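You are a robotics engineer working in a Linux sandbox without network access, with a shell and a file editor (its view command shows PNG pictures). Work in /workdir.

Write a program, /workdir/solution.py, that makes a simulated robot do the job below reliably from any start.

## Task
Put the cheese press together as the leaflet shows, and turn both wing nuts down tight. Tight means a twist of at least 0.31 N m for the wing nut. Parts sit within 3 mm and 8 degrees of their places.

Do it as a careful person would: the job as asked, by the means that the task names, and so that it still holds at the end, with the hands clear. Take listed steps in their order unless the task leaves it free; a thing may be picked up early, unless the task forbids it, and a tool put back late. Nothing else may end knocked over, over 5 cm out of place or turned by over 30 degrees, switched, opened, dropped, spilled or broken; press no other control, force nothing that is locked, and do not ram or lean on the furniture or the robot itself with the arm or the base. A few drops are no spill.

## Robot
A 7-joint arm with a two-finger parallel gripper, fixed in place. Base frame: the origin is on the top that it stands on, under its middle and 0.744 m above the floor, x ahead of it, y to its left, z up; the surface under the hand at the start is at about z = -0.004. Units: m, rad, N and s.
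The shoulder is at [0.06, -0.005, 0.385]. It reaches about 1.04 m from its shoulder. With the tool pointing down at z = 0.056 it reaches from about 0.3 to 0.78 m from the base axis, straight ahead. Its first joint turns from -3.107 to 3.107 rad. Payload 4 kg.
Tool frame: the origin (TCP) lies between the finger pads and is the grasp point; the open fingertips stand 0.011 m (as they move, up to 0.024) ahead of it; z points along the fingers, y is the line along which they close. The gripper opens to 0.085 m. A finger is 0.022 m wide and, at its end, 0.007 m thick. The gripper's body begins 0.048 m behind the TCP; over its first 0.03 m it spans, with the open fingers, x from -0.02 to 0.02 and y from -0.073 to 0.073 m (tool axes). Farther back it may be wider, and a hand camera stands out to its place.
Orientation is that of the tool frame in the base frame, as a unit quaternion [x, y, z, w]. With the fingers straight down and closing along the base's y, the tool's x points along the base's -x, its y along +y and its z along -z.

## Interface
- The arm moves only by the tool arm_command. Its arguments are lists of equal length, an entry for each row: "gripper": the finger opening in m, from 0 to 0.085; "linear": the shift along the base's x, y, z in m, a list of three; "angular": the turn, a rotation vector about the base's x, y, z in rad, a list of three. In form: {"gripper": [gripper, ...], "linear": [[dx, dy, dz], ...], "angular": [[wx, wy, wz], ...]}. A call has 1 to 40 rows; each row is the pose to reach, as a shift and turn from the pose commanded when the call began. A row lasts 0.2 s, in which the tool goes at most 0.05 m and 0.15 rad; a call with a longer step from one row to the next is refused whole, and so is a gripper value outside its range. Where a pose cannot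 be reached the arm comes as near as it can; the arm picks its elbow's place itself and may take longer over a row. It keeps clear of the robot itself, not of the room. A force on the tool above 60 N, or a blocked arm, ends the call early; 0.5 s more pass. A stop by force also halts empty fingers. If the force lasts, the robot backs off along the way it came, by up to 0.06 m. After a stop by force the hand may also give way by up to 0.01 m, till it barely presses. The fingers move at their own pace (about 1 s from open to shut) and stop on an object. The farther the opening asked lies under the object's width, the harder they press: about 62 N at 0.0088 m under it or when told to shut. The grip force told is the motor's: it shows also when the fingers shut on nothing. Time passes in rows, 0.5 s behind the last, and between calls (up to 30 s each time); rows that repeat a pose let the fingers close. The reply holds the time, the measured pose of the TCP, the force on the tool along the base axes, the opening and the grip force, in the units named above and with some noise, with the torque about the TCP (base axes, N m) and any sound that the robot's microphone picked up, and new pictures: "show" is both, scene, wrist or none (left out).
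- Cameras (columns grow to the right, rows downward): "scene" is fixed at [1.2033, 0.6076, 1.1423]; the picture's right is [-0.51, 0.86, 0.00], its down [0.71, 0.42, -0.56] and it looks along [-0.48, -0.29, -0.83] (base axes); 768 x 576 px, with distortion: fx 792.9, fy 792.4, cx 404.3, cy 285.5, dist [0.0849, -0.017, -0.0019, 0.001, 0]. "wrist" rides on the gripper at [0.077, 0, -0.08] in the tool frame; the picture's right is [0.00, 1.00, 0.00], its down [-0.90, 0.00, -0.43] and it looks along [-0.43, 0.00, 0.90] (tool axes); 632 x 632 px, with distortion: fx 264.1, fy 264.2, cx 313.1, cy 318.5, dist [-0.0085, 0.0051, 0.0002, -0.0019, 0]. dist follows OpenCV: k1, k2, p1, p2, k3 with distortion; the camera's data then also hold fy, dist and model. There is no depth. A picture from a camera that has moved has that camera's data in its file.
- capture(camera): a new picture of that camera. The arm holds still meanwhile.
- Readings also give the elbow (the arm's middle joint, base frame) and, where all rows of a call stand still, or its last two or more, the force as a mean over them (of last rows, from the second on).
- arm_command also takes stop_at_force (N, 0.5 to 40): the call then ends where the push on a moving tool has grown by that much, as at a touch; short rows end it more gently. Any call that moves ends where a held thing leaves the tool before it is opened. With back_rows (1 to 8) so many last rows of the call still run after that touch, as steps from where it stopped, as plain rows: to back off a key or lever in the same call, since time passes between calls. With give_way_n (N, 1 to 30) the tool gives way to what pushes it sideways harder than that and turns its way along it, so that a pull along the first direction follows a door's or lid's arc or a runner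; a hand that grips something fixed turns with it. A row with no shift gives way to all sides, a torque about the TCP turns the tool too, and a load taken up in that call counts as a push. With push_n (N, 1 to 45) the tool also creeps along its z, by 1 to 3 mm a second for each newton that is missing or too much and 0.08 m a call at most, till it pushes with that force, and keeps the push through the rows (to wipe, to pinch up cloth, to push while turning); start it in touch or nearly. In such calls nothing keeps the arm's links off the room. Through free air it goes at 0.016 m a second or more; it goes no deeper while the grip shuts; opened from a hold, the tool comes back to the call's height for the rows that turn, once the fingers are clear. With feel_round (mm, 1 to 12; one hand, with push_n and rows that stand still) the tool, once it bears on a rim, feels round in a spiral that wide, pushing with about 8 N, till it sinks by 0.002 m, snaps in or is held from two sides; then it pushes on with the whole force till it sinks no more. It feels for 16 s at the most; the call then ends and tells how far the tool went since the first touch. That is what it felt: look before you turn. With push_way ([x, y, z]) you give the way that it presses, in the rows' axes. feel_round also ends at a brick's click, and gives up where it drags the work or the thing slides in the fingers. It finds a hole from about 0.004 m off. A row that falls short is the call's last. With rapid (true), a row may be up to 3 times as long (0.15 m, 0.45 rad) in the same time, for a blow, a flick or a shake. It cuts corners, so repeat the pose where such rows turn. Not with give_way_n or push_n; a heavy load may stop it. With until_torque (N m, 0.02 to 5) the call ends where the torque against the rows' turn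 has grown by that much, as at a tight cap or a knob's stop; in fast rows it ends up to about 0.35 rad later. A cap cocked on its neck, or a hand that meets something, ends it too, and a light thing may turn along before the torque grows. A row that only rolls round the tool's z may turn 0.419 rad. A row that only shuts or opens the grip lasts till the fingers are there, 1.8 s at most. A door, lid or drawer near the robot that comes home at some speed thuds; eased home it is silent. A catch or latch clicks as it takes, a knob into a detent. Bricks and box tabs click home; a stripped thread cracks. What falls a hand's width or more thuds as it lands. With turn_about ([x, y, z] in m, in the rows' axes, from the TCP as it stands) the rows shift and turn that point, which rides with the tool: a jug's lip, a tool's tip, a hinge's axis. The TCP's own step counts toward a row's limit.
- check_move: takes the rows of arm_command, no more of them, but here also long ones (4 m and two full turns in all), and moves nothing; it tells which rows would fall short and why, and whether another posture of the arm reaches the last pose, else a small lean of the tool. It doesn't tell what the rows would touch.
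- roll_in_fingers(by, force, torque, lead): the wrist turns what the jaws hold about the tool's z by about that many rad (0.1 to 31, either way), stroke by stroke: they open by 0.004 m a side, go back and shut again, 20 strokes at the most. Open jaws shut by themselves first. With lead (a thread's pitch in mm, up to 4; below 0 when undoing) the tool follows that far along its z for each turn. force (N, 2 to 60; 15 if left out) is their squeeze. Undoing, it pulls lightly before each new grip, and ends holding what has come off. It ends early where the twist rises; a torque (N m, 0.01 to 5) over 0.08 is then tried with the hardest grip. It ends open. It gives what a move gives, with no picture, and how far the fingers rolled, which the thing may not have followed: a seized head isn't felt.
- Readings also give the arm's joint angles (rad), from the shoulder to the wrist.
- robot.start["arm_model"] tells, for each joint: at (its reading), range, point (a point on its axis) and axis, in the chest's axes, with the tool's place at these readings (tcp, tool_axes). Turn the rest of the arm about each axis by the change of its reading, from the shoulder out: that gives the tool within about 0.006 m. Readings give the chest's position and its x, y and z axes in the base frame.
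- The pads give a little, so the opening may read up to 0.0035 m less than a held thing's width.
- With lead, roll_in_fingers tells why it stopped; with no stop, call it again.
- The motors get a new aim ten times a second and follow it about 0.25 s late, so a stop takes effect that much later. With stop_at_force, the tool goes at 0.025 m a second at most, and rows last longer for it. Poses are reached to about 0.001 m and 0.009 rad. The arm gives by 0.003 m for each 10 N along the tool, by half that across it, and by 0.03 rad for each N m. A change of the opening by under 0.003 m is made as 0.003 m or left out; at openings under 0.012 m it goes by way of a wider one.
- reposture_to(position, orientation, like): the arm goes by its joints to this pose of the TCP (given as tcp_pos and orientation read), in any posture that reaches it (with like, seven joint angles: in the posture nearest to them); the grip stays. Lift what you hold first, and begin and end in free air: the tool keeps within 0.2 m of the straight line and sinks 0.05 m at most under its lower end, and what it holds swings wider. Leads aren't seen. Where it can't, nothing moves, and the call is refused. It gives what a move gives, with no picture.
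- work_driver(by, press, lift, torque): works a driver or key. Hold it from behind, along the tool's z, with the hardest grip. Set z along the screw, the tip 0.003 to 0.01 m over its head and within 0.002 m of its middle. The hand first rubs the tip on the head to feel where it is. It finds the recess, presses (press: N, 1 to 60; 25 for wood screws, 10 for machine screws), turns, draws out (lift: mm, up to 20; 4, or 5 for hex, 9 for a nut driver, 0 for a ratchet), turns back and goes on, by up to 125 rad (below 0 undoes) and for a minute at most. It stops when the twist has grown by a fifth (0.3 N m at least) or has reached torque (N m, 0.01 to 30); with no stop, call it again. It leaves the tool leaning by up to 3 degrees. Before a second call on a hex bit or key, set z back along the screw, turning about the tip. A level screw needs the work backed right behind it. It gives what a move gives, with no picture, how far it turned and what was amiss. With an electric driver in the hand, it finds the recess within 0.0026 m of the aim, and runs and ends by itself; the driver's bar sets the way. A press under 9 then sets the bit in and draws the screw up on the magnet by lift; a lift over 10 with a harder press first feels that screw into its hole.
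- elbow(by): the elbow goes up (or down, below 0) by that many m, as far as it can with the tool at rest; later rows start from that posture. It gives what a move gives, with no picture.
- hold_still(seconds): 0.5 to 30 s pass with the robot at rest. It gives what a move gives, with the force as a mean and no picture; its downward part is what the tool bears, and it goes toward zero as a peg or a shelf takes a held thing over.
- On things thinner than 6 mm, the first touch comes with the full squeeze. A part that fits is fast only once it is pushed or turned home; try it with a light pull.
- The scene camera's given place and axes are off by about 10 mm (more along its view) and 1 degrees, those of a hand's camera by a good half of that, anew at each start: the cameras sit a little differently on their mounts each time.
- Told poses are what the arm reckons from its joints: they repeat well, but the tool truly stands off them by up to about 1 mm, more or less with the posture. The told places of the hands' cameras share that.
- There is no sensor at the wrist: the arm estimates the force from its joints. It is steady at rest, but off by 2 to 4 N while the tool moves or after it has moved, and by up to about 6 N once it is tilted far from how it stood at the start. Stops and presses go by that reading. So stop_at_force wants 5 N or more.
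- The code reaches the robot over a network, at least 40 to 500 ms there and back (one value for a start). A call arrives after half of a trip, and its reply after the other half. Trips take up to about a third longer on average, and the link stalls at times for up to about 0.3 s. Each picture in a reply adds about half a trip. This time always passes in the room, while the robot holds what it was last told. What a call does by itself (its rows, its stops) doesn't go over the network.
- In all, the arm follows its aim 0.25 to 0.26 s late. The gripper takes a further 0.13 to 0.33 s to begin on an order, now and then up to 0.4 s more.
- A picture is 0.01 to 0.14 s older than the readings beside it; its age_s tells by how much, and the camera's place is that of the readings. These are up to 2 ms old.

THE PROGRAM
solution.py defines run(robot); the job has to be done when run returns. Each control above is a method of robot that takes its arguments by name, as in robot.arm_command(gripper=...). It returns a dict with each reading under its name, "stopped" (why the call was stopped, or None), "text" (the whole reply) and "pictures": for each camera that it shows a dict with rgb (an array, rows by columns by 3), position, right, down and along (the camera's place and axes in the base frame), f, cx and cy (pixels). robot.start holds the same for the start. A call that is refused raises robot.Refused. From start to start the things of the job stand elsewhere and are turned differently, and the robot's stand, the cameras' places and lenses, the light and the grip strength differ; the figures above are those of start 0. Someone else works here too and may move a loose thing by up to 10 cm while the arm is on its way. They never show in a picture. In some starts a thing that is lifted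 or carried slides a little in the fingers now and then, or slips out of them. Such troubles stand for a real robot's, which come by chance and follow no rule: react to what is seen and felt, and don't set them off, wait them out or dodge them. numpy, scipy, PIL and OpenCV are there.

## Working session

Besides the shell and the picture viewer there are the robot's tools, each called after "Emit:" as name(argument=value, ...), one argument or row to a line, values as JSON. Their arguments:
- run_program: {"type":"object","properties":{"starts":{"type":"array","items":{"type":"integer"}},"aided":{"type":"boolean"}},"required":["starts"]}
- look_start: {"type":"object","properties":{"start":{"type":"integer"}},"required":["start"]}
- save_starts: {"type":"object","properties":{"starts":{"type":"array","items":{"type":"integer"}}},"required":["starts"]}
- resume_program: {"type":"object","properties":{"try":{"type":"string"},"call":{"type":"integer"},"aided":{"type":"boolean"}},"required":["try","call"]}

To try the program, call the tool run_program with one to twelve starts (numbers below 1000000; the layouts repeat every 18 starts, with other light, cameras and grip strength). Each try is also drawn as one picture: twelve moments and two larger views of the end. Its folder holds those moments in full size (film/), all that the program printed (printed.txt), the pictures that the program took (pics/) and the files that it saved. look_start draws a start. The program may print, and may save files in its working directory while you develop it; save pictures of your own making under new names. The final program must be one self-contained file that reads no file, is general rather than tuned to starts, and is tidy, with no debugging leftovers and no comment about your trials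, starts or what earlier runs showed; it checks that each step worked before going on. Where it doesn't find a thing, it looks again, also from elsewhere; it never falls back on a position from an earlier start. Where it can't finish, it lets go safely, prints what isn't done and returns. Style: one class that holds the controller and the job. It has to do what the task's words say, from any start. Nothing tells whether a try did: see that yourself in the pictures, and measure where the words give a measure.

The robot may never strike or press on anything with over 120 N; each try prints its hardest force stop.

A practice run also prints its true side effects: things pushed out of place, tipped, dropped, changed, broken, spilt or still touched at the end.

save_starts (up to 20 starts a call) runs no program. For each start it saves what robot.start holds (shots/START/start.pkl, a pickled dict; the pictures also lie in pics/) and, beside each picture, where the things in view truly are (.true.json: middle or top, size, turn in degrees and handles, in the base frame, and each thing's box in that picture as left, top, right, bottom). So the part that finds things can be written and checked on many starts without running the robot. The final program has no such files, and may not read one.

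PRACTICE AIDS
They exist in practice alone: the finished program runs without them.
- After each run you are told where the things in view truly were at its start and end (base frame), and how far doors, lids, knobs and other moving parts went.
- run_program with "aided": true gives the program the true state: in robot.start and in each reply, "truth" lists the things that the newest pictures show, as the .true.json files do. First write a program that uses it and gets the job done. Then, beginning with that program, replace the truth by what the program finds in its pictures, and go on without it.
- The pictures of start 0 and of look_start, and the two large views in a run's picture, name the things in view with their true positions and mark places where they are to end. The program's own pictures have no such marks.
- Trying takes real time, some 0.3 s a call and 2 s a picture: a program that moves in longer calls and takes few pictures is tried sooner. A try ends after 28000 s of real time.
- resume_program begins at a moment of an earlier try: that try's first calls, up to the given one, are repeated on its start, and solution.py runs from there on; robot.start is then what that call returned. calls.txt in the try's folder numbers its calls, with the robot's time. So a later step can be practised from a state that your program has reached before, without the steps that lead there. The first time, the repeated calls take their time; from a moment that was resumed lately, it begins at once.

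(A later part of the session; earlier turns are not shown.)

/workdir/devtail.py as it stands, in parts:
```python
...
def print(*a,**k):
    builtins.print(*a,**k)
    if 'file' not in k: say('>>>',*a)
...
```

Emit:
resume_program(
  try="057_start129",
  call=498,
  aided=true,
)

```text
start 129: the program ran to its end; ended at 1211 s after 19 calls; force stops 0; side effects: cheese press nut1 is still touched; picture: runs/059_start129/film.png
truly, at the start (base frame, m): cheese press stand middle [0.392, 0.077, 0.095], turned -180.0 degrees; whey pan middle [0.592, 0.122, 0.002], turned 90.0 degrees; cheese mould middle [0.601, -0.012, 0.027], turned 1.0 degrees; follower disc middle [0.712, 0.003, 0.018], turned -180.0 degrees; pusher block middle [0.692, 0.103, 0.035], turned -90.0 degrees; pressure bar middle [0.802, 0.053, 0.001], turned 90.0 degrees; top bar middle [0.706, -0.123, -0.003], turned 8.0 degrees; coil spring middle [0.483, -0.081, 0.011], turned -149.0 degrees; thrust collar middle [0.762, 0.073, -0.004], turned 90.0 degrees; coil spring middle [0.728, -0.065, 0.011], turned -68.0 degrees; thrust collar middle [0.592, 0.122, 0.0], turned 90.0 degrees; wing nut middle [0.697, 0.159, -0.001], turned 15.0 degrees; wing nut middle [0.702, 0.063, 0.004], turned -180.0 degrees; cheese press leaflet middle [0.37, -0.232, 0.117], turned 176.0 degrees
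truly, at the end (base frame, m): cheese press stand middle [0.392, 0.077, 0.095], turned -180.0 degrees; whey pan middle [0.391, 0.077, 0.032], turned 77.0 degrees; cheese mould middle [0.392, 0.077, 0.061], turned 30.0 degrees; follower disc middle [0.392, 0.077, 0.056], turned -120.0 degrees; pusher block middle [0.392, 0.076, 0.082], turned -44.0 degrees; pressure bar middle [0.392, 0.076, 0.125], turned 0.0 degrees; top bar middle [0.392, 0.076, 0.177], turned 0.0 degrees; coil spring middle [0.484, 0.077, 0.153], turned -131.0 degrees; thrust collar middle [0.299, 0.076, 0.187], turned 75.0 degrees; coil spring middle [0.299, 0.076, 0.153], turned 22.0 degrees; thrust collar middle [0.485, 0.077, 0.187], turned 69.0 degrees; wing nut middle [0.484, 0.077, 0.208], turned -170.0 degrees; wing nut middle [0.299, 0.076, 0.208], turned -25.0 degrees; cheese press leaflet middle [0.37, -0.232, 0.117], turned 176.0 degrees
touch [([0.485, 0.077, 0.208], [0.196, 0.219], -170.0, 0), ([0.299, 0.076, 0.21], [0.197, 0.222], -105.0, 3), ([0.392, 0.077, 0.095], -180.0)]
0 [0.2999 0.0759 0.2292] 1.578
turned [([0.485, 0.077, 0.208], [0.196, 0.219], -170.0, 0), ([0.3, 0.076, 0.21], [0.197, 0.222], -145.0, 3), ([0.392, 0.077, 0.095], -180.0)]
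1 [0.2998 0.0758 0.2291] 0.967
turned [([0.485, 0.077, 0.208], [0.196, 0.219], -170.0, 0), ([0.299, 0.076, 0.21], [0.197, 0.222], 175.0, 3), ([0.392, 0.077, 0.095], -180.0)]
2 [0.2994 0.0756 0.2291] 0.377
turned [([0.485, 0.077, 0.208], [0.196, 0.219], -170.0, 0), ([0.299, 0.076, 0.21], [0.197, 0.222], 135.0, 3), ([0.392, 0.077, 0.095], -180.0)]
3 [0.2992 0.0756 0.2291] -0.161
turned [([0.485, 0.077, 0.208], [0.196, 0.219], -170.0, 0), ([0.299, 0.076, 0.21], [0.197, 0.222], 95.0, 3), ([0.392, 0.077, 0.095], -180.0)]
4 [0.2992 0.0759 0.2281] -0.819
turned [([0.484, 0.077, 0.208], [0.196, 0.219], -170.0, 0), ([0.299, 0.076, 0.209], [0.197, 0.22], 55.0, 0), ([0.392, 0.077, 0.095], -180.0)]
5 [0.2989 0.0758 0.2279] -1.445
turned [([0.484, 0.077, 0.208], [0.196, 0.219], -170.0, 0), ([0.299, 0.076, 0.208], [0.197, 0.22], 15.0, 0), ([0.392, 0.077, 0.095], -180.0)]
6 [0.2988 0.0759 0.2279] -2.065
turned [([0.484, 0.077, 0.208], [0.196, 0.219], -170.0, 0), ([0.299, 0.076, 0.208], [0.197, 0.22], -25.0, 0), ([0.392, 0.077, 0.095], -180.0)]
z 227.9 lags [np.float64(2.0)]
pulled [([0.484, 0.077, 0.208], [0.196, 0.219], -170.0, 0), ([0.299, 0.076, 0.208], [0.197, 0.22], -25.0, 0), ([0.392, 0.077, 0.095], -180.0)]
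```

```bash
cd /workdir; awk '$1>=425 && $1<=517' runs/057_start124/dev_calls.txt | sed 's/ F \[.*\] w / w /' | awk 'NR%1==0' | grep -v "arm_command [12] {}" | cut -c1-170; cat runs/058_start124/dev_calls.txt | cut -c1-420; python3 -c "
import cv2,glob
print(sorted(glob.glob('runs/057_start124/film/*')))"
```

```text
428 arm_command 5 {'stop_at_force': 10} t 1044.5 [0.2411, 0.2004, 0.2238] w 0.0429 44.8 q [ 0.65  0.24 -0.21  2.31  0.09  0.6   2.43] yaw -2917  
431 arm_command 17 {'stop_at_force': 7} t 1048.8 [0.2417, 0.2006, 0.2158] w 0.0429 45.1 q [ 0.66  0.26 -0.21  2.32  0.1   0.57  2.42] yaw -2917 stopped in row 10: the for
432 arm_command 19 {} t 1053.4 [0.2407, 0.1999, 0.2142] w 0.0429 45.2 q [ 1.37  0.28  0.66  2.36 -0.33  0.58 -1.18] yaw -732  
440 arm_command 30 {} t 1072.3 [0.2394, 0.2015, 0.249] w 0.0538 0.0 q [ 0.96  0.16  0.13  2.29 -0.03  0.7   1.62] yaw 2420  
441 arm_command 8 {'stop_at_force': 7} t 1074.5 [0.2393, 0.2013, 0.2104] w 0.0538 0.1 q [ 0.97  0.26  0.16  2.35 -0.08  0.53  1.67] yaw 2420  
444 arm_command 11 {'stop_at_force': 7} t 1079.1 [0.2399, 0.2019, 0.2316] w 0.0218 0.3 q [ 0.98  0.21  0.16  2.31 -0.06  0.62  1.65] yaw 2420 stopped in row 6: the force 
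450 arm_command 10 {} t 1086.7 [0.368, 0.3225, 0.2503] w 0.0538 0.0 q [ 0.92  0.49  0.17  1.75 -0.1   0.9   1.67] yaw 2381  
453 arm_command 8 {'stop_at_force': 7} t 1094.6 [0.3697, 0.3209, 0.2112] w 0.0538 0.0 q [ 0.9   0.56  0.15  1.8  -0.11  0.79  1.68] yaw 2373  
456 arm_command 11 {'stop_at_force': 7} t 1099.3 [0.3697, 0.3209, 0.2309] w 0.0218 0.2 q [ 0.9   0.52  0.14  1.78 -0.1   0.84  1.66] yaw 2373 stopped in row 8: the force 
461 arm_command 19 {} t 1108.2 [0.3055, 0.2613, 0.2161] w 0.0384 0.1 q [ 1.24  0.44  0.58  2.09 -0.36  0.71  0.32] yaw 749  
462 arm_command 10 {'stop_at_force': 7} t 1110.8 [0.3049, 0.2614, 0.1856] w 0.0384 0.0 q [ 1.2   0.5   0.52  2.12 -0.42  0.62  0.37] yaw 750  
472 arm_command 3 {} t 1122.5 [0.3052, 0.2605, 0.2488] w 0.0384 0.0 q [ 1.27  0.36  0.59  2.05 -0.28  0.81  0.24] yaw 743  
473 arm_command 20 {} t 1127.5 [0.2391, 0.2021, 0.2501] w 0.0531 0.1 q [ 1.04  0.16  0.23  2.29 -0.06  0.7   1.65] yaw 2420  
476 arm_command 8 {'stop_at_force': 7} t 1135.7 [0.24, 0.2, 0.2116] w 0.0531 0.1 q [ 1.04  0.26  0.25  2.35 -0.13  0.54  1.72] yaw 2411  
480 arm_command 40 {'until_torque': 0.4} t 1147.9 [0.2404, 0.2005, 0.2111] w 0.0429 26.1 q [ 1.42  0.3   0.72  2.37 -0.37  0.57 -1.13] yaw -728  
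482 arm_command 15 {} t 1153.3 [0.2407, 0.2003, 0.2111] w 0.0538 0.0 q [ 0.74  0.26 -0.12  2.34  0.07  0.53  1.51] yaw 2418  
485 arm_command 40 {'until_torque': 0.4} t 1164.4 [0.2403, 0.2005, 0.2105] w 0.0429 26.5 q [ 1.39  0.3   0.69  2.36 -0.36  0.58 -1.15] yaw -732  
487 arm_command 15 {} t 1169.8 [0.2403, 0.1996, 0.2099] w 0.0538 0.2 q [ 0.7   0.27 -0.15  2.34  0.08  0.53  1.48] yaw 2407  
490 arm_command 40 {'until_torque': 0.4} t 1180.9 [0.2403, 0.2006, 0.2097] w 0.0429 26.2 q [ 1.35  0.3   0.64  2.36 -0.33  0.56 -0.97] yaw -520  
493 arm_command 31 {} t 1190.5 [0.3692, 0.3202, 0.2516] w 0.0538 0.0 q [ 0.78  0.49 -0.02  1.75  0.02  0.9   1.55] yaw 2365  
496 arm_command 8 {'stop_at_force': 7} t 1198.7 [0.3695, 0.3215, 0.2114] w 0.0538 0.1 q [ 0.78  0.56 -0.03  1.79  0.02  0.79  1.52] yaw 2347  
500 arm_command 40 {'until_torque': 0.4} t 1211.9 [0.3693, 0.321, 0.2112] w 0.0429 26.8 q [ 1.34  0.67  0.83  1.82 -0.61  0.93 -1.  ] yaw -760  
502 arm_command 15 {} t 1217.3 [0.3689, 0.321, 0.2106] w 0.0538 0.0 q [ 0.78  0.56 -0.04  1.8   0.03  0.79  1.55] yaw 2381  
505 arm_command 40 {'until_torque': 0.4} t 1228.5 [0.3694, 0.3208, 0.2107] w 0.0429 26.8 q [ 1.34  0.67  0.82  1.82 -0.6   0.92 -1.01] yaw -767  
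507 arm_command 15 {} t 1234.0 [0.3697, 0.3216, 0.2107] w 0.0538 0.0 q [ 0.77  0.56 -0.05  1.79  0.04  0.79  1.54] yaw 2375  
510 arm_command 40 {'until_torque': 0.4} t 1250.3 [0.3693, 0.3209, 0.2098] w 0.0429 26.2 q [ 1.27  0.64  0.71  1.82 -0.52  0.88 -0.7 ] yaw -380  
513 arm_command 32 {} t 1260.2 [0.2401, 0.2, 0.2504] w 0.0538 0.1 q [ 0.88  0.16  0.05  2.28 -0.01  0.7   1.81] yaw 2626  
516 arm_command 8 {'stop_at_force': 7} t 1268.0 [0.2407, 0.2002, 0.2097] w 0.0538 0.1 q [ 0.91  0.26  0.09  2.35 -0.04  0.53  1.83] yaw 2609  
1 elbow 0 {'by': 0.05} t 1302.3 [0.2401, 0.2008, 0.2085] F [1.3, 0.0, 0.1] T [-0.16, 0.1, 0.07] w 0.0538 0.1 q [ 1.58  0.36  0.95  2.37 -0.52  0.62 -0.76] yaw -538  {'out of reach, approached as far as the arm can': 'row 1'}
2 arm_command 5 {} t 1303.1 [0.2404, 0.2009, 0.2094] F [1.7, 0.6, -0.1] T [-0.14, 0.18, 0.22] w 0.0538 0.1 q [ 1.58  0.36  0.95  2.37 -0.52  0.62 -0.77] yaw -538  {'out of reach, approached as far as the arm can': "row 1 (row 1: the arm would meet the robot's body; short by 0.007 m and 0.0 rad)"}
3 arm_command 5 {} t 1304.0 [0.2404, 0.2008, 0.2093] F [1.6, 0.6, 0.0] T [-0.16, 0.18, 0.24] w 0.0538 0.1 q [ 1.58  0.36  0.95  2.37 -0.52  0.62 -0.77] yaw -538  {'out of reach, approached as far as the arm can': "row 1 (row 1: the arm would meet the robot's body; short by 0.032 m and 0.0 rad)"}
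4 reposture_to 0 {'position': [0.53, 0.1, 0.33], 'like': [0.20963984587421253, 0.5, 0, 1.45, 0, 1.2, 0], 'orientation': [0.9945114199909509, 0.10462808183075072, 0.0, 0.0]} t 1308.2 [0.5303, 0.1001, 0.3306] F [-0.3, 2.6, -0.4] T [-0.62, 0.03, -0.01] w 0.0538 0.0 q [0.21 0.47 0.   1.5  0.   1.18 0.  ] yaw 208  
['runs/057_start124/film/00_0s.png', 'runs/057_start124/film/01_43s.png', 'runs/057_start124/film/02_92s.png', 'runs/057_start124/film/03_146s.png', 'runs/057_start124/film/04_189s.png', 'runs/057_start124/film/05_275s.png', 'runs/057_start124/film/06_353s.png', 'runs/057_start124/film/07_523s.png', 'runs/057_start124/film/08_649s.png', 'runs/057_start124/film/09_956s.png', 'runs/057_start124/film/10_1134s.png', 'runs/057_start124/film/11_1319s.png']
```

View /workdir/runs/057_start124/film.png

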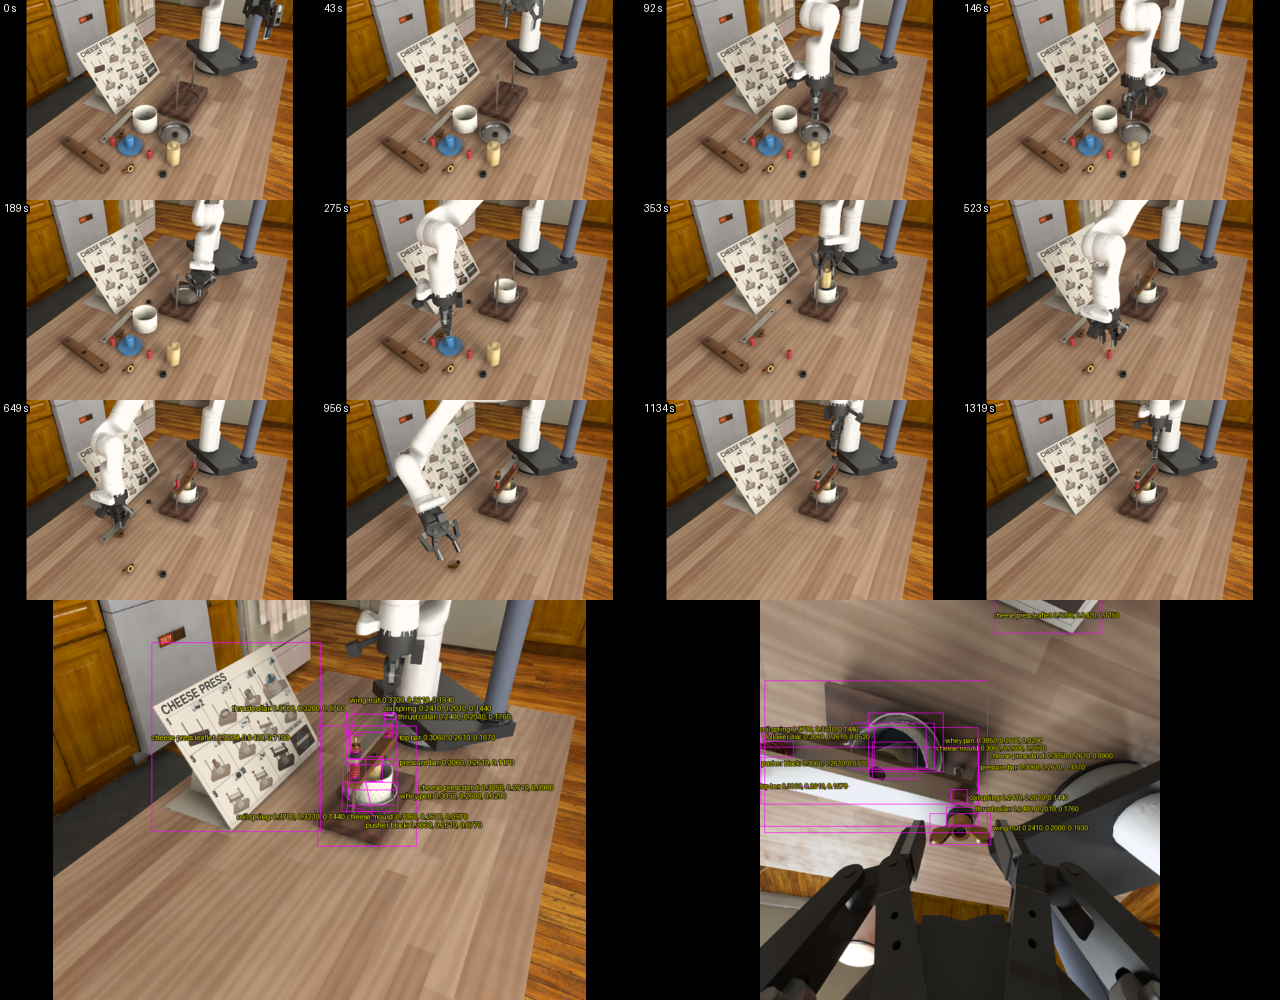

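```bash
cd /workdir && echo 'def main(job): job.assemble()' > /tmp/devopts_plain.py && cat devopts.py && wc -l src/*.py && cat build.sh
```

```text
def tr(job,tag,name='wing nut'):
    T=job.robot.capture(camera='wrist')['truth']
    st=[o for o in T if 'stand' in o['name']]
    print(tag,[(o['centre'],o['foot_top_z'],o['yaw'],o['tilt']) for o in T if o['name']==name]+[(o['centre'],o['yaw']) for o in st])
def load(job,d,n):
    vars(job).update(pickle.loads(pickle.load(open('/workdir/runs/%s/states.pkl'%d,'rb'))[n])); job.note(job.robot.start)
def chk(job,tag,lin,ang=(0,0,0),n=5):
    f=np.arange(1,n+1)[:,None]/n
    r=job.robot._r.check_move(gripper=[job.opening]*n,linear=(f*lin).tolist(),angular=(f*ang).tolist())
    print(tag,str(r.get('text',r))[:330].replace('\n',' '))
def e124(job):
    load(job,'057_start124',514)
    def checks():
        print('q',job.joints,'elbow',job.elbow,'top',elbow_of(wrist_of(job.p,job.R)))
        chk(job,'up',[0,0,0.05])
    checks()
    chk(job,'out',0.03*unit(flat(job.p-SHOULDER)))
    chk(job,'down',[0,0,-0.01])
    chk(job,'roll+',[0,0,0],[0,0,0.7]); chk(job,'roll-',[0,0,0],[0,0,-0.7])
    chk(job,'up roll+',[0,0,0.05],[0,0,0.7])
    r=job.robot.elbow(by=0.05); print(r['text'][:300]); job.note(r); checks()
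    print(job.follow(line_between(job.goal,(job.p+Z*0.04,job.R),0.01)),job.p); checks()
    job.go_home(); checks()
def pull(job):
    z=job.p[2]; out=[]
    for up in (0.002,0.003,0.004):
        job.follow([(at_height(job.goal[0],z+up),job.goal[1])]*2); out.append(round(1000*(z+up-job.p[2]),1))
        if out[-1]>1.4: break
    job.follow([(at_height(job.goal[0],z),job.goal[1])]*2)
    print('z %.1f lags'%(z*1000),out); return out[-1]>1.4
def e129(job):
    load(job,'057_start129',496); tr(job,'touch')
    job.roll(0,lift=-0.0012,rows=2)
    for i in range(7):
        job.roll(-0.7,lead=LEAD); print(i,job.p,job.joints[6]); tr(job,'turned')
    fast=pull(job); tr(job,'pulled')
    if not fast:
        job.roll(0,lift=-0.004,rows=2); job.roll(1.0); job.roll(-1.0); tr(job,'hard'); fast=pull(job)
    if not fast:
        job.let_go(); tr(job,'free'); job.roll(np.pi); job.close_on(job.hold,'nut'); job.roll(0,lift=-0.0012,rows=2)
        for i in range(4):
            job.roll(-0.7,lead=LEAD); tr(job,'again')
            if pull(job): break
def main(job):
    (e124 if job.robot.start['tcp_pos'][1]>0.15 else e129)(job)
   65 src/10_geom.py
  153 src/20_shapes.py
  306 src/30_vision.py
  195 src/40_space.py
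   96 src/45_find.py
  152 src/47_grips.py
  882 src/50_press.py
 1849 total
#!/bin/bash
cd /workdir
if [ "$1" = final ]; then cat src/*.py > solution.py; else cat src/*.py devtail.py devopts.py > solution.py; fi
python3 -m py_compile solution.py && wc -l solution.py
```

```bash
cd /workdir && ls src && cat devtail.py
```

```text
10_geom.py
20_shapes.py
30_vision.py
40_space.py
45_find.py
47_grips.py
50_press.py


# ===== development only =====
import pickle, time, sys, os, traceback, functools
np.set_printoptions(precision=4, suppress=True, linewidth=200)
NAMES={'cheese press stand':'stand','whey pan':'pan','cheese mould':'mould','follower disc':'follower','pusher block':'pusher','pressure bar':'pressure bar','top bar':'top bar','coil spring':'spring','thrust collar':'collar','wing nut':'nut','cheese press leaflet':'leaflet'}
STD=['stopped','text','time','tcp_pos','orientation','contact_force','mean force','torque','width','grip_force','joint angles','elbow',"joints allow a turn about the tool's z of",'chest position','chest axes','truth','pictures','taken']
class Spy:
    def __init__(s, robot):
        s._r=robot; s.start=robot.start; s.Refused=robot.Refused; s.n=0; s.truth=robot.start.get('truth',[]); s.calls=open('dev_calls.txt','w'); s.views=[]; s.t=0
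    def __getattr__(s, name):
        f=getattr(s._r, name)
        def g(**k):
            s.n+=1; dropped=False
            if name=='arm_command' and DROP.get('at') and JOB[0].held:
                row=max(0,int((DROP['at']-s.t)/0.2))
                if row<len(k['gripper']):
                    k={a:(b[:row+1]+[b[row]]*2)[:40] for a,b in k.items() if a in ('gripper','linear','angular')}
                    k['gripper'][max(row-1,0):]=[min(0.085,JOB[0].width+0.012)]*len(k['gripper'][max(row-1,0):]); DROP['at']=None; dropped=True
            try: r=f(**k)
            except s.Refused as e:
                say('REFUSED', name, e); raise
            if dropped: r['stopped']='dev drop'
            if r.get('pictures'): s.truth=r.get('truth',[])
            extra={a:b for a,b in r.items() if a not in STD and not a.startswith(('stopped in','hardest press','stops so far'))}
            opt={a:b for a,b in k.items() if a not in ('gripper','linear','angular')}
            s.t=r.get('time',s.t)
            if 'tcp_pos' in r:
                print(s.n,name,len(k.get('gripper',[])),opt,'t',r['time'],r['tcp_pos'],'F',r.get('mean force',r['contact_force']),'T',r['torque'],'w',r['width'],r['grip_force'],'q',np.round(r['joint angles'],2),'yaw %.0f'%(1000*bearing(Rotation.from_quat(r['orientation']).as_matrix()[:,0])),(r['stopped'] or '')[:70],extra or '',file=s.calls,flush=True)
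            if extra and name=='arm_command' and (list(extra)!=['heard'] or True) and not opt.get('push_n'): say('   !',str(extra)[:250])
            if r['stopped'] and 'as much as was asked' not in r['stopped'] and not opt.get('until_torque'): say('   ! STOP',r['stopped'][:200])
            return r
        return g
SPY=None; STATES={}; DROP={'p':0}; JOB=[]; RNG=np.random.default_rng()
def arm_drop(s,r,*a): DROP['at']=SPY.t+RNG.uniform(0.5,8) if RNG.random()<DROP['p'] else None
LOG=open('log.txt','w')
def say(*a): print('[%d]'%SPY.n,*a,file=LOG,flush=True)
def desc(p): return '%s %s yaw %.0f tilt %.0f sc %.2f'%(p.name,np.round(middle_of(p)*1000,1),np.degrees(bearing(p.R[:,0])),np.degrees(tilt_of(p.R)),p.score)
def vs_truth(p):
    T=[o for o in SPY.truth if NAMES.get(o['name'])==p.name]
    if not T: return ''
    o=min(T,key=lambda o:norm(middle_of(p)-o['centre'])); return '(err %s yaw %d tilt %s)'%(np.round((middle_of(p)-o['centre'])*1000,1),o['yaw'],o['tilt'])
def hook(name, before=None, after=None):
    f=getattr(CheesePress,name)
    @functools.wraps(f)
    def g(self,*a,**k):
        if before: before(self,*a,**k)
        r=f(self,*a,**k)
        if after: after(self,r,*a,**k)
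        return r
    setattr(CheesePress,name,g)
def state(s): return {k:v for k,v in vars(s).items() if k not in ('robot','reply','grip_view','stand_views')}
def checkpoint(s,*a,**k):
    STATES[SPY.n]=pickle.dumps(state(s))
def keep(s,v):
    who=[f.name for f in traceback.extract_stack() if f.name not in ('g','keep')][-1]
    cv2.imwrite('v%04d.png'%SPY.n,v.rgb[:,:,::-1]); checkpoint(s)
    SPY.views.append(dict(n=SPY.n,who=who,K=v.K,told=v.told,tool=v.tool,opening=v.opening,mount=s.mount,truth=SPY.truth,held=s.held,hold=s.hold,stand=s.stand,loose=list(s.loose),fitted=list(s.fitted)))
def hold_desc(h,part):
    a=part.R@h.R; return 'direct %s lean %.0f skew %.0f yaw %.0f p %s'%(h.direct,np.degrees(np.arcsin(a[2,0])),np.degrees(np.arcsin(a[2,1])),np.degrees(bearing(a[:,0])),np.round(h.p*1000,1))
hook('look',after=keep)
hook('get_bearings',after=lambda s,r:say('mount',np.round(s.mount*1000,1),'table %.4f scale %.3f'%(s.table,s.stand.scale),desc(s.stand),'leaflet',len(s.scenery)>2,'scores',[(p.name[:3],round(p.score,2)) for p in s.loose]))
hook('find',after=lambda s,r,*a:say('found',desc(r[0]),vs_truth(r[0])))
hook('survey',after=lambda s,r:say('SURVEY',[(p.name[:3],round(p.score,2)) for p in s.loose]))
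hook('pick_up',before=lambda s,part,hold,v:say('  pick',hold_desc(hold,part)),after=lambda s,r,part,hold,v:say('  held w %.1f (%.1f) hold %s q %s'%(s.width*1000,hold.width*1000,np.round(s.hold.p*1000,1),np.round(s.joints,2))))
hook('pick_up',after=arm_drop)
hook('let_go',before=lambda s:DROP.update(at=None))
hook('best_spot',after=lambda s,spot,*a:(say('  set down',desc(spot)),LAST.__setitem__(1,tool_pose(spot.p,spot.R,s.hold)[0])))
hook('let_go',before=lambda s:LAST[1] is not None and (say('  gap %.1f'%(1000*(s.p[2]-LAST[1][2]))),LAST.__setitem__(1,None)))
hook('best_drag',after=lambda s,r,part:say('  drag',np.round(r[0],3),'lean %.0f'%np.degrees(tilt_of(-r[1])),r[2],np.round(r[3],3)))
hook('aim',after=lambda s,r,*a:say('  aim',np.round(r[0]*1000,1),'stand',np.round(s.stand.p[:2]*1000,1),'%.2f deg sc %.2f'%(np.degrees(bearing(s.stand.R[:,0])),s.stand.score),'q',np.round(s.joints,2)))
hook('lower',after=lambda s,r,p,*a:say('  lowered: off',np.round((s.p-p)*1000,1)))
hook('find_middle',after=lambda s,r,_,p,a:say('  middle at z %.1f'%(s.p[2]*1000),np.round((r[0]-p)[:2]*1000,2),np.round(rotvec(r[1]@a.T)[2]*1000)))
LAST=[None,None]; _likeliest=likeliest
def likeliest(parts): LAST[0]=_likeliest(parts); return LAST[0]
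hook('is_seated',after=lambda s,r,n,side,*a:say('  seated',r,'sc %.2f'%LAST[0].score,np.round((LAST[0].p-s.seat_of(n,side).p)*1000,1),vs_truth(s.seat_of(n,side))))
hook('straddle',after=lambda s,r,nut,*h:say('  straddle',desc(nut.part),vs_truth(nut.part)))
hook('stroke',after=lambda s,r,nut,h,*a:(nut.bears or h.width<0.03) and say('  stroke',nut.bears,'depth %.2f'%(nut.depth*1000),'w',s.width,'q',np.round(s.joints,2)))
hook('tighten',after=lambda s,r,nut,d:say('  nut',nut.side,'at %.2f'%(1000*(nut.depth-s.rod_top()+s.seat_of('nut',1).p[2])),'twist %.2f'%nut.twist if nut.bears else 'free'))
hook('gauge',before=lambda s,nut:say('  counted %.2f'%(nut.depth*1000)),after=lambda s,r,nut:say('  gauged',nut.side,'%.2f centre z %.2f'%(nut.depth*1000,1000*(s.rod_top()-nut.depth)+11.35*s.stand.scale)))
hook('wind',after=lambda s,r,t:say('  wind',r))
hook('tighten_nuts',before=checkpoint)
hook('recover',before=lambda s:(say('RECOVER t',SPY.t),checkpoint(s)))
hook('fit_part',before=lambda s,*a:(say('=====',a,'t',SPY.t),checkpoint(s)))
import builtins
def print(*a,**k):
    builtins.print(*a,**k)
    if 'file' not in k: say('>>>',*a)
RESUME=None
def run(robot):
    global SPY
    SPY=Spy(robot); job=CheesePress(SPY); t=time.time(); JOB.append(job)
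    if RESUME:
        vars(job).update(pickle.loads(pickle.load(open('/workdir/runs/%s/states.pkl'%RESUME[0],'rb'))[RESUME[1]])); SPY.n=RESUME[1]
        job.note(robot.start,job.goal); [vars(p).setdefault("bears",False) for p in job.nuts.values()]
    try: main(job)
    except KeyboardInterrupt: checkpoint(job); say('halted')
    finally:
        pickle.dump(SPY.views,open('views.pkl','wb')); pickle.dump(STATES,open('states.pkl','wb')); say('end t',SPY.t,'real %.0f'%(time.time()-t))
def halt_at(name):
    def f(s,n,side):
        if n==name: raise KeyboardInterrupt
    hook('fit_part',before=f)
def halt_after(n):
    def f(s):
        if s.setbacks>=n: raise KeyboardInterrupt
    hook('recover',before=f)
```

```bash
cd /workdir && sed -n 1,450p src/50_press.py
```

```text
# ---------------------------------------------------------------------------------------------
# The job
# ---------------------------------------------------------------------------------------------

STEPS = [('pan', 0), ('mould', 0), ('follower', 0), ('pusher', 0), ('pressure bar', 0),
         ('spring', 1), ('spring', -1), ('top bar', 0), ('collar', 1), ('collar', -1), ('nut', 1), ('nut', -1)]
LARGE = [name for name, side in STEPS if not side]
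HOME = np.array([0.53, 0.1, 0.33])
WORK_AREA = (np.array([0.5, 0.1, 0.0]), 0.55)
LEAD = 0.0015 / (2 * np.pi)     # how far a nut sinks for each rad
TIGHT = 0.31                    # N m
TOUCH = 7                       # N
ROWS = 40                       # in one call
PATIENCE = 8                    # setbacks in one step before the job is given up
FEELING_ROUND = round_about(0.0013, 6) + round_about(0.0026, 10) + round_about(0.004, 14)


def started_nut(side, angle):
    """A nut that has been turned onto its rod by that angle; depth is how far it is under the rod's top."""
    return Record(side=side, depth=0.001 + angle * LEAD, bears=False)


class CheesePress:
    """Finds the parts with the hand camera and fits them in the leaflet's order.
    A step that goes wrong raises RuntimeError and is tried again from a fresh look."""

    def __init__(self, robot):
        self.robot = robot
        self.opening = WIDE_OPEN
        self.mount = np.zeros(6)
        self.scenery = robot_foot()
        self.stand = self.table = self.leaflet = self.free_area = None
        self.loose, self.fitted, self.nuts, self.stand_views, self.decoys = [], [], {}, [], []
        self.setbacks, self.random = 0, np.random.default_rng(0)
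        self.held = self.hold = None
        self.note(robot.start)

    # ----- the arm -----

    def note(self, reply, goal=None):
        """Takes in the readings.  Rows count from the commanded pose, the goal; where a call
        doesn't leave that known, the measured pose stands in for it."""
        self.p, self.R = np.array(reply['tcp_pos']), Rotation.from_quat(reply['orientation']).as_matrix()
        self.width, self.joints, self.elbow = reply['width'], reply['joint angles'], reply['elbow']
        self.twist = reply['torque'][2]
        self.goal, self.arrivals = (goal, self.arrivals) if goal else ((self.p, self.R), 0)
        if self.held and not self.is_gripping(self.hold):
            name, self.held = self.held.name, None
            raise RuntimeError(f'the {name} slipped out of the fingers')

    def follow(self, poses, **options):
        """Runs the tool through the poses; tells whether it got to the last without a stop."""
        for first in range(0, len(poses), ROWS):
            rows, (p, axes) = poses[first:first + ROWS], self.goal
            reply = self.robot.arm_command(gripper=[float(self.opening)] * len(rows),
                                           linear=[(row[0] - p).tolist() for row in rows],
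                                           angular=[rotvec(row[1] @ axes.T).tolist() for row in rows], **options)
            stopped = reply['stopped'] or any(key.startswith('out of reach') for key in reply)
            self.note(reply, None if stopped else rows[-1])
            if stopped:
                return False
        return True

    def is_gripping(self, hold):
        return max(hold.width - 0.0042, hold.shut + 0.0012) < self.width < hold.width + 0.005

    def fly(self, poses):
        """Through free air, and to rest.  What is left over there corrects the goal."""
        if not self.follow(poses):
            raise RuntimeError("the hand didn't get to its place")
        p, axes = self.goal
        if norm(self.p - p) > 0.001:
            self.follow([self.goal] * 2)
        self.arrivals += 1
        share = 1 / min(self.arrivals, 3)
        self.goal = p + share * (self.p - p), rot(share * rotvec(self.R @ axes.T)) @ axes

    def move(self, p, axes=None, step=0.025):
        self.fly(line_between(self.goal, (p, self.goal[1] if axes is None else axes), step))

    def settle(self, p, axes):
        for _ in range(3):
            self.move(p, axes)
            if norm(self.p - p) < 0.0007:
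                break

    def feel(self, p, axes, step=0.003, force=TOUCH):
        """A slow straight move that ends at a touch; tells whether there was one."""
        return not self.follow(line_between(self.goal, (p, axes), step), stop_at_force=force)

    def set_fingers(self, opening):
        self.opening = opening
        self.follow([self.goal] * 2)

    def rise_to(self, z):
        if z > self.p[2]:
            self.move(within_reach(at_height(self.goal[0], z), self.R))

    def swing_to(self, p, axes):
        self.fly(swing_between(self.goal, (p, axes), self.joints[6]) + [(p, axes)])

    def travel(self, p, axes):
        """Up, round the base and down: above any loose part, wherever it is, and clear of all else."""
        if self.is_twisted():
            self.rise_to(self.rod_top())
        if self.is_twisted():
            self.go_home()
        spheres, bodies = self.spheres(self.width if self.held else WIDE_OPEN, self.held, self.hold), self.bodies()
        hang = max((spheres[:, 3] - spheres[:, :3] @ a[2]).max() for a in (self.R, axes))
        tallest = max([KINDS[part.name].height for part in self.loose] + [0]) * self.stand.scale * MM
        leaning = max(self.R[2, 2], axes[2, 2])
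        lowest = max(self.table + tallest + hang + 0.01, SHOULDER[2] - 0.03 + HAND * leaning)
        for z in np.arange(lowest, 0.46, 0.02):
            up, over = ((within_reach(at_height(q, max(z, q[2])), a), a) for q, a in (self.goal, (p, axes)))
            swing = [up] + swing_between(up, over, self.joints[6])
            if clearance(*map(np.array, zip(*swing)), spheres, bodies, self.table).min() > 0.022:
                break
        way = line_between(self.goal, up) + swing + [over]
        if leaning > -np.cos(0.4):
            self.fly(way)
            self.raise_elbow()
            way = []
        self.fly(way + line_between(over, (p, axes), 0.03))

    def is_twisted(self):
        """Whether the wrist is straight or bent back, from where rows may turn it right round."""
        return self.joints[5] < 0.3 or abs(self.joints[4]) > 1.9

    def raise_elbow(self):
        """Leaning the hand swings the elbow down and aside, where it could meet things."""
        lack = elbow_of(wrist_of(self.p, self.R))[2] - self.elbow[2]
        if lack > 0.02:
            self.note(self.robot.elbow(by=float(lack)))

    def go_home(self):
        """To the high pose from which the work is seen, with the elbow up and the wrist untwisted."""
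        self.follow(line_between(self.goal, (within_reach(at_height(self.p, HOME[2] + 0.04), self.R), self.R)))
        out = float(bearing(HOME - SHOULDER))
        try:
            self.note(self.robot.reposture_to(position=HOME.tolist(), like=[out, 0.5, 0, 1.45, 0, 1.2, 0],
                                              orientation=Rotation.from_matrix(pointing_down(out)).as_quat().tolist()))
        except self.robot.Refused:
            self.swing_to(HOME, pointing_down(out))

    # ----- what is where -----

    def seat_of(self, name, side):
        k = self.stand.scale * MM
        return make_part(name, self.stand.p + self.stand.R @ [side * ROD_SPAN * k, 0, KINDS[name].seat * k],
                         self.stand.R, self.stand.scale)

    def rod_top(self):
        return self.table + ROD_TOP * self.stand.scale * MM

    def fitted_bodies(self):
        return [body for step in self.fitted for body in solids_of(self.seat_of(*step))]

    def bodies(self, but=None, floor=-np.inf):
        """The solids that stand above a floor, but for those of one part."""
        plate, *rods = solids_of(self.stand)
        loose = [body for part in self.loose if part is not but for body in solids_of(part)]
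        return self.scenery + [plate] * bool(floor < top_of(plate)) + rods + self.fitted_bodies() + loose

    def floors(self):
        """What parts may lie on besides the table: the stand's plate and the bottom of the loose pan."""
        k = self.stand.scale * MM
        return solids_of(self.stand)[:1] + [solid(pan.p, pan.R, radius=45 * k, z=(0, PAN_FLOOR * k))
                                            for pan in self.named('pan')]

    def floor_of(self, part):
        floors = self.floors()[:1 if part.name == 'pan' else None]
        return max([top_of(body) for body in floors if distance(body, at_height(middle_of(part), body.p[2] + MM)) < 0]
                   + [self.table])

    def look(self):
        picture = self.robot.capture(camera='wrist')['pictures']['wrist']
        view = make_view(picture, (self.p, self.R), self.width, self.mount)
        view.screens = [body for step in self.fitted if step[0] != 'nut' for body in solids_of(self.seat_of(*step))]
        self.hide_leaflet(view)
        return view

    def hide_leaflet(self, view):
        """Its drawings must not be taken for parts."""
        if self.leaflet:
            face = top_face(self.leaflet)
            hide(view, face[face[:, 2] > self.table + 0.025])

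    def look_round(self, turn=0.0):
        """Pictures of the whole work area; turn shifts their places round the base."""
        views = []
        for distance_out, sides in ((0.33, (-0.5, 0.2, 0.9)), (0.62, (0.95, 0.55, 0.15, -0.25))):
            for side in np.add(sides, turn):
                p = at_height(SHOULDER + heading(side) * distance_out, HOME[2])
                self.swing_to(p, pointing_down(side) @ rot(Y * 0.3))
                views.append(self.look())
        return views

    def get_bearings(self):
        """Calibrates the hand camera, then finds the stand, the leaflet and the loose parts."""
        self.go_home()
        views = []
        for roll, tilt in ((2.4, 0 * X), (1.2, Y), (0, X), (0, -Y), (0, -X), (-1.2, Y), (-2.4, 0 * X)):
            self.swing_to(HOME, pointing_down(bearing(HOME - SHOULDER) + roll) @ rot(0.45 * tilt))
            views.append(self.look())
        views += self.look_round()
        pairs = matched_rays(views)
        self.mount = solve_mount(pairs)
        for view in views:
            remount(view, self.mount)
        self.stand = find_stand(views, *WORK_AREA)
        if self.stand.score < SURE:
            raise RuntimeError('the stand is not in sight')
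        self.table = self.stand.p[2]
        self.leaflet = leaflet_solid(triangulated(pairs), self.table)
        self.scenery += [self.leaflet] if self.leaflet else []
        for view in views:
            self.hide_leaflet(view)
        self.update(views, *WORK_AREA, LIKELY)
        footprints = [points_of(part) for part in self.loose + [self.stand] if part.score > SURE]
        self.free_area = cv2.convexHull(np.vstack(footprints + [SHOULDER])[:, :2].astype(np.float32))

    def update(self, views, centre, half, least, focus=None):
        """Brings the loose parts within a square up to date.  One that isn't seen is kept, with no score.
        A small one that is clear from close by counts even if all of its kind are thought to be elsewhere."""
        fine, coarse = (make_map(views, centre, half, step) for step in (0.002, 0.004))
        within = [part for part in self.loose if np.abs(flat(part.p - centre)).max() < half or not part.score]
        self.loose = [part for part in self.loose if all(part is not other for other in within)]
        for name in KINDS:
            wanted = sum(step[0] == name for step in self.to_do())
            unseen = [part for part in within if part.name == name]
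            found = [part for part in (refit(part, views) for part in unseen) if self.has_room(part)]
            is_close_look = wanted and name in (focus, *CLEAR) and half < WORK_AREA[1]
            for tilt, floor in itertools.product(KINDS[name].rests, [self.table, *map(top_of, self.floors())]):
                if is_close_look or len(self.named(name)) + self.count_sure(found) < wanted:
                    chart = coarse if name in LARGE and tilt and not is_close_look else fine
                    found += sightings(resting(name, tilt, floor, self.stand.scale), chart, self.has_room)
            if name == focus and name in LARGE and not self.count_sure(found + self.named(name)):
                found += [part for part in strays(name, coarse, self.table, self.stand.scale) if part.score > SURE]
            for part in sorted(found, key=self.credit, reverse=True):
                is_clear = is_close_look and name in CLEAR and self.credit(part) > CLEAR[name]
                if (is_clear or part.score > least and len(self.named(name)) < wanted) and self.has_room(part):
                    self.loose.append(part)
                    unseen = sorted(unseen, key=lambda old: norm(old.p - part.p))[1:]
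            self.loose += [posed(part, part.p) for part in unseen[:max(0, wanted - len(self.named(name)))]]

    def doubt(self, part):
        """Grows each time that such a part seemed to be there, but a closer look showed none."""
        return 0.06 * sum(decoy.name == part.name and norm(decoy.p - part.p) < 0.03 for decoy in self.decoys)

    def credit(self, part):
        """The part's score, less the doubt, and less where it rests in a way that is rare for its kind."""
        return part.score - self.doubt(part) - 0.15 * (not is_upright(part) and part.name not in ('nut', 'spring'))

    def count_sure(self, parts):
        return count_places([part for part in parts if self.credit(part) > SURE])

    def has_room(self, part):
        """Whether the part could lie there: on a floor, unless it is askew, and not in anything else."""
        if part.askew:
            room = min(distance(body, points_of(part)).min() for body in self.bodies())
            return is_upright(part) and min(room, part.p[2] - self.table) > -0.005
        floor = self.floor_of(part)
        return abs(bottom_of(part) - floor) < 0.002 and not is_taken(part, self.bodies(floor=floor))

    def named(self, name):
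        return [part for part in self.loose if part.name == name]

    def inspect(self, point, least_back=0.12):
        """Pictures of a place from close by and three sides."""
        self.opening = WIDE_OPEN
        out = bearing(point - SHOULDER)
        lean = np.interp(norm(flat(point - SHOULDER)), (0.15, 0.35, 0.62, 0.9), (-0.45, 0, 0, 0.6))
        views = []
        for roll in np.array([1.3, 0, -1.3]) * np.copysign(1, self.joints[6]):
            axes = rot(np.cross(heading(out), Z) * lean) @ pointing_down(out + roll)
            for back in np.arange(least_back, 0.4, 0.02):
                p = within_reach(point - axes[:, 2] * back, axes)
                if clearance(p, axes, hand_spheres(WIDE_OPEN), self.bodies(), self.table)[0] > 0.03:
                    break
            self.travel(p, axes)
            views.append(self.look())
        return views

    def find(self, name, near):
        """The loose part of that name that is nearest to a place, as seen from close by.
        The longer the search, the fainter the part may look."""
        for least in (SURE, PLAIN, PLAIN - 0.03):
            for _ in range(3):
                hints = [part for part in self.named(name) if part.score or not self.doubt(part)]
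                if not hints:
                    break
                hint = min(hints, key=lambda part: norm(part.p - near) + 2 * (part.score - self.credit(part)))
                centre = middle_of(hint)
                views = self.inspect(centre, 0.17 if is_bar(hint) else 0.12)
                self.update(views, centre, 0.13, least, name)
                for part in self.named(name):
                    if part.score > least and norm(flat(middle_of(part) - centre)) < 0.015:
                        return part, views
                self.decoys.append(hint)
            self.survey()
        raise RuntimeError(f'the {name} is not in sight')

    def survey(self):
        self.opening = WIDE_OPEN
        self.go_home()
        views = self.look_round(self.random.uniform(-0.2, 0.2))
        self.check_stand(views)
        for name, _ in self.to_do()[:1]:
            self.update(views, *WORK_AREA, LIKELY, name)

    def check_stand(self, views):
        """Follows the stand, should it have been shifted, or turned along with a nut."""
        seen = fit(self.stand, views, ON_TABLE)
        for side, angle in itertools.product(self.nuts if len(self.nuts) > 1 else [], np.arange(0.025, 0.3, 0.025)):
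            rod, turn = self.seat_of('nut', side).p, rot(-Z * angle)
            guess = fit(posed(self.stand, rod + turn @ (self.stand.p - rod), turn @ self.stand.R), views, ON_TABLE)
            seen = guess if guess.score > seen.score + 0.01 else seen
        if seen.score < SURE:
            guesses = candidates(make_map(views, self.stand.p, 0.15, 0.003), self.stand, np.arange(-0.8, 0.8, 0.03), 4)
            seen = likeliest([seen] + [fit(guess, views, ON_TABLE) for guess in guesses])
        if seen.score < LIKELY:
            raise RuntimeError('the stand is not in sight')
        if norm(seen.p - self.stand.p) + 0.09 * norm(rotvec(seen.R @ self.stand.R.T)) > 0.003:
            self.stand, self.stand_views = seen, []
        self.stand_views = self.stand_views[-3:] + views
        self.stand = fit(self.stand, self.stand_views, ON_TABLE)

    # ----- planning -----

    @staticmethod
    def spheres(opening, part=None, hold=None):
        """What may hit something, in the tool's axes: the hand and the part in it."""
        spheres = hand_spheres(opening)
        spheres[spheres[:, 3] > 0.015, 3] += 0.006
        if part is None:
            return spheres
        points = (outline(part)[::2] - hold.p) @ hold.R
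        return np.vstack([spheres, np.column_stack([points, np.zeros(len(points))])])

    def effort(self, p, axes, spheres, bodies, floor=None):
        """How awkward each of the tool's poses is; infinite where it is out of reach or has no room."""
        effort = np.full(len(p), np.inf)
        good = reachable(p, axes)
        if good.any():
            p, axes = p[good], axes[good]
            room = np.clip(clearance(p, axes, spheres, bodies, floor or self.table), 1e-6, 0.04)
            effort[good] = np.where(room > 0.0015, 0.008 / room + strain(p, axes), np.inf)
        return effort

    def ranked_holds(self, part):
        """The ways to take the part, with their costs; after setbacks, others get their chance."""
        floor = self.floor_of(part)
        ways = holds(part, floor)
        if not ways:
            return []
        p, axes = map(np.array, zip(*(tool_pose(part.p, part.R, hold) for hold in ways)))
        spheres, bodies = self.spheres(ways[0].open), self.bodies(part, floor)
        costs = np.max([self.effort(p - axes[..., 2] * back, axes, spheres, bodies, floor)
                        for back in (0, 0.025, 0.05)], 0)
        costs += [hold.cost + self.random.uniform(0, max(self.setbacks - 1, 0)) for hold in ways]
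        return [(costs[i], ways[i]) for i in np.argsort(costs) if np.isfinite(costs[i])]

    def best_turn(self, seat, hold):
        """The turn about the vertical in which the part is best put on its seat, and the effort."""
        turns = np.arange(0, 2 * np.pi, np.pi if is_bar(seat) else np.pi / 12)
        p, axes = tool_pose(seat.p, rot(np.outer(turns, Z)) @ seat.R, hold)
        spheres, bodies = self.spheres(hold.open), self.bodies()
        above = (ROD_TOP - KINDS[seat.name].seat) * seat.scale * MM + 0.03
        costs = np.max([self.effort(p + Z * up, axes, spheres, bodies) for up in (0.004, above)], 0)
        if seat.name == 'nut':
            costs -= 2 * roll_of(p, axes)
        return turns[np.argmin(costs)], costs.min()

    def best_spot(self, tilt, blocked):
        """Where to set the held part down, at that tilt, so that it is easy to take again."""
        part, hold, shape = self.in_hand(), self.hold, KINDS[self.held.name]
        rest = resting(part.name, tilt, self.table, part.scale)
        again = rest if abs(tilt) > 1 else resting(part.name, 0, self.table, part.scale)
        next_hold = min(holds(again, self.table), key=lambda way: way.cost + 0.01 * abs(way.R[2, 2] + 1))
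        spots = np.array([(x, y, 0) for x in np.arange(0.1, 0.8, 0.025) for y in np.arange(-0.4, 0.7, 0.025)
                          if cv2.pointPolygonTest(self.free_area, (x, y), True) > -0.02])
        bodies = self.bodies() + blocked
        turns = rot(np.outer(np.arange(0, 2 * np.pi, np.pi / 8), Z))
        spots, turns = np.repeat(spots, len(turns), 0), np.tile(turns, (len(spots), 1, 1))
        end = turns[..., 0] * shape.length * MM / 2
        lines = np.linspace(spots - end, spots + end, 7) + Z * (self.table + 0.01)
        room = np.min([distance(body, lines, filled=True) for body in bodies], (0, 1)) - shape.radius * MM
        costs = np.where(room > 0.005, 1.5 * norm(flat(spots - part.p)) + 0.022 / np.clip(room, 0.005, 0.065), np.inf)
        for pose, way, spheres in ((rest, hold, self.spheres(hold.open, part, hold)),
                                   (again, next_hold, self.spheres(next_hold.open))):
            good = np.isfinite(costs)
            costs[good] += self.effort(*tool_pose(spots[good] + pose.p, turns[good] @ pose.R, way), spheres, bodies)
        if not np.isfinite(costs).any():
            raise RuntimeError(f'there is no free spot for the {part.name}')
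        best = np.argmin(costs)
        return posed(part, spots[best] + rest.p, turns[best] @ rest.R)

    def best_drag(self, part):
        """The tool's pose, opening and shift that draw the part to where it can be taken."""
        floor, points, ways = self.floor_of(part), points_of(part), []
        bodies = self.bodies(floor=floor)
        first = bearing(part.R[:, 0] if has_heading(part) else part.p - SHOULDER)
        for side, aside in itertools.product(range(0, 16, 4 if is_bar(part) else 1), either_way(0.35)):
            back = heading(first + side * np.pi / 8)
            p, axes, opening = hooks(part, floor, back, aside)
            costs = tilt_of(-axes) + 2 * abs(aside) + 0.2 * bool(side % 4)
            for way in np.arange(0, 0.17, 0.02):
                costs += 0.2 + self.effort(p - back * way, axes, self.spheres(opening), bodies, floor) / (1 + 100 * way)
                costs += 2 * sum(distance(body, points - back * way).min() < -0.002 for body in bodies)
                if np.isinf(costs).all():
                    break
                if way > 0.03 and self.ranked_holds(posed(part, part.p - back * (way - 0.025))):
                    best = np.argmin(costs)
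                    ways.append((costs[best], p[best], axes[best], opening, -way * back))
                    break
        if not ways:
            raise RuntimeError(f'there is no way to take the {part.name}')
        return min(ways, key=lambda way: way[0])[1:]

    # ----- handling -----

    def drag(self, part):
        """Moves a part that can't be taken as it lies with the fingers' edges."""
        self.loose = [other for other in self.loose if other is not part]
        self.decoys.append(part)
        p, axes, self.opening, shift = self.best_drag(part)
        self.travel(p + Z * 0.04, axes)
        if self.feel(p, axes):
            self.move(self.p + Z * 0.001)
        self.feel(self.goal[0] + shift, axes, force=12)
        moved = posed(part, part.p + shift)
        moved.score = SURE
        self.loose.append(moved)
        self.move(self.p - unit(shift) * 0.004)
        self.rise_to(self.p[2] + 0.06)
        return moved

    def close_on(self, hold, name):
        self.hold = hold
        self.set_fingers(hold.shut)
        if not self.is_gripping(hold):
            raise RuntimeError(f'the fingers missed the {name}')

    def pick_up(self, part, hold, views):
        self.opening = hold.open
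        p, axes = tool_pose(part.p, part.R, hold)
        self.travel(p - axes[:, 2] * 0.05, axes)
        view = self.look()
```

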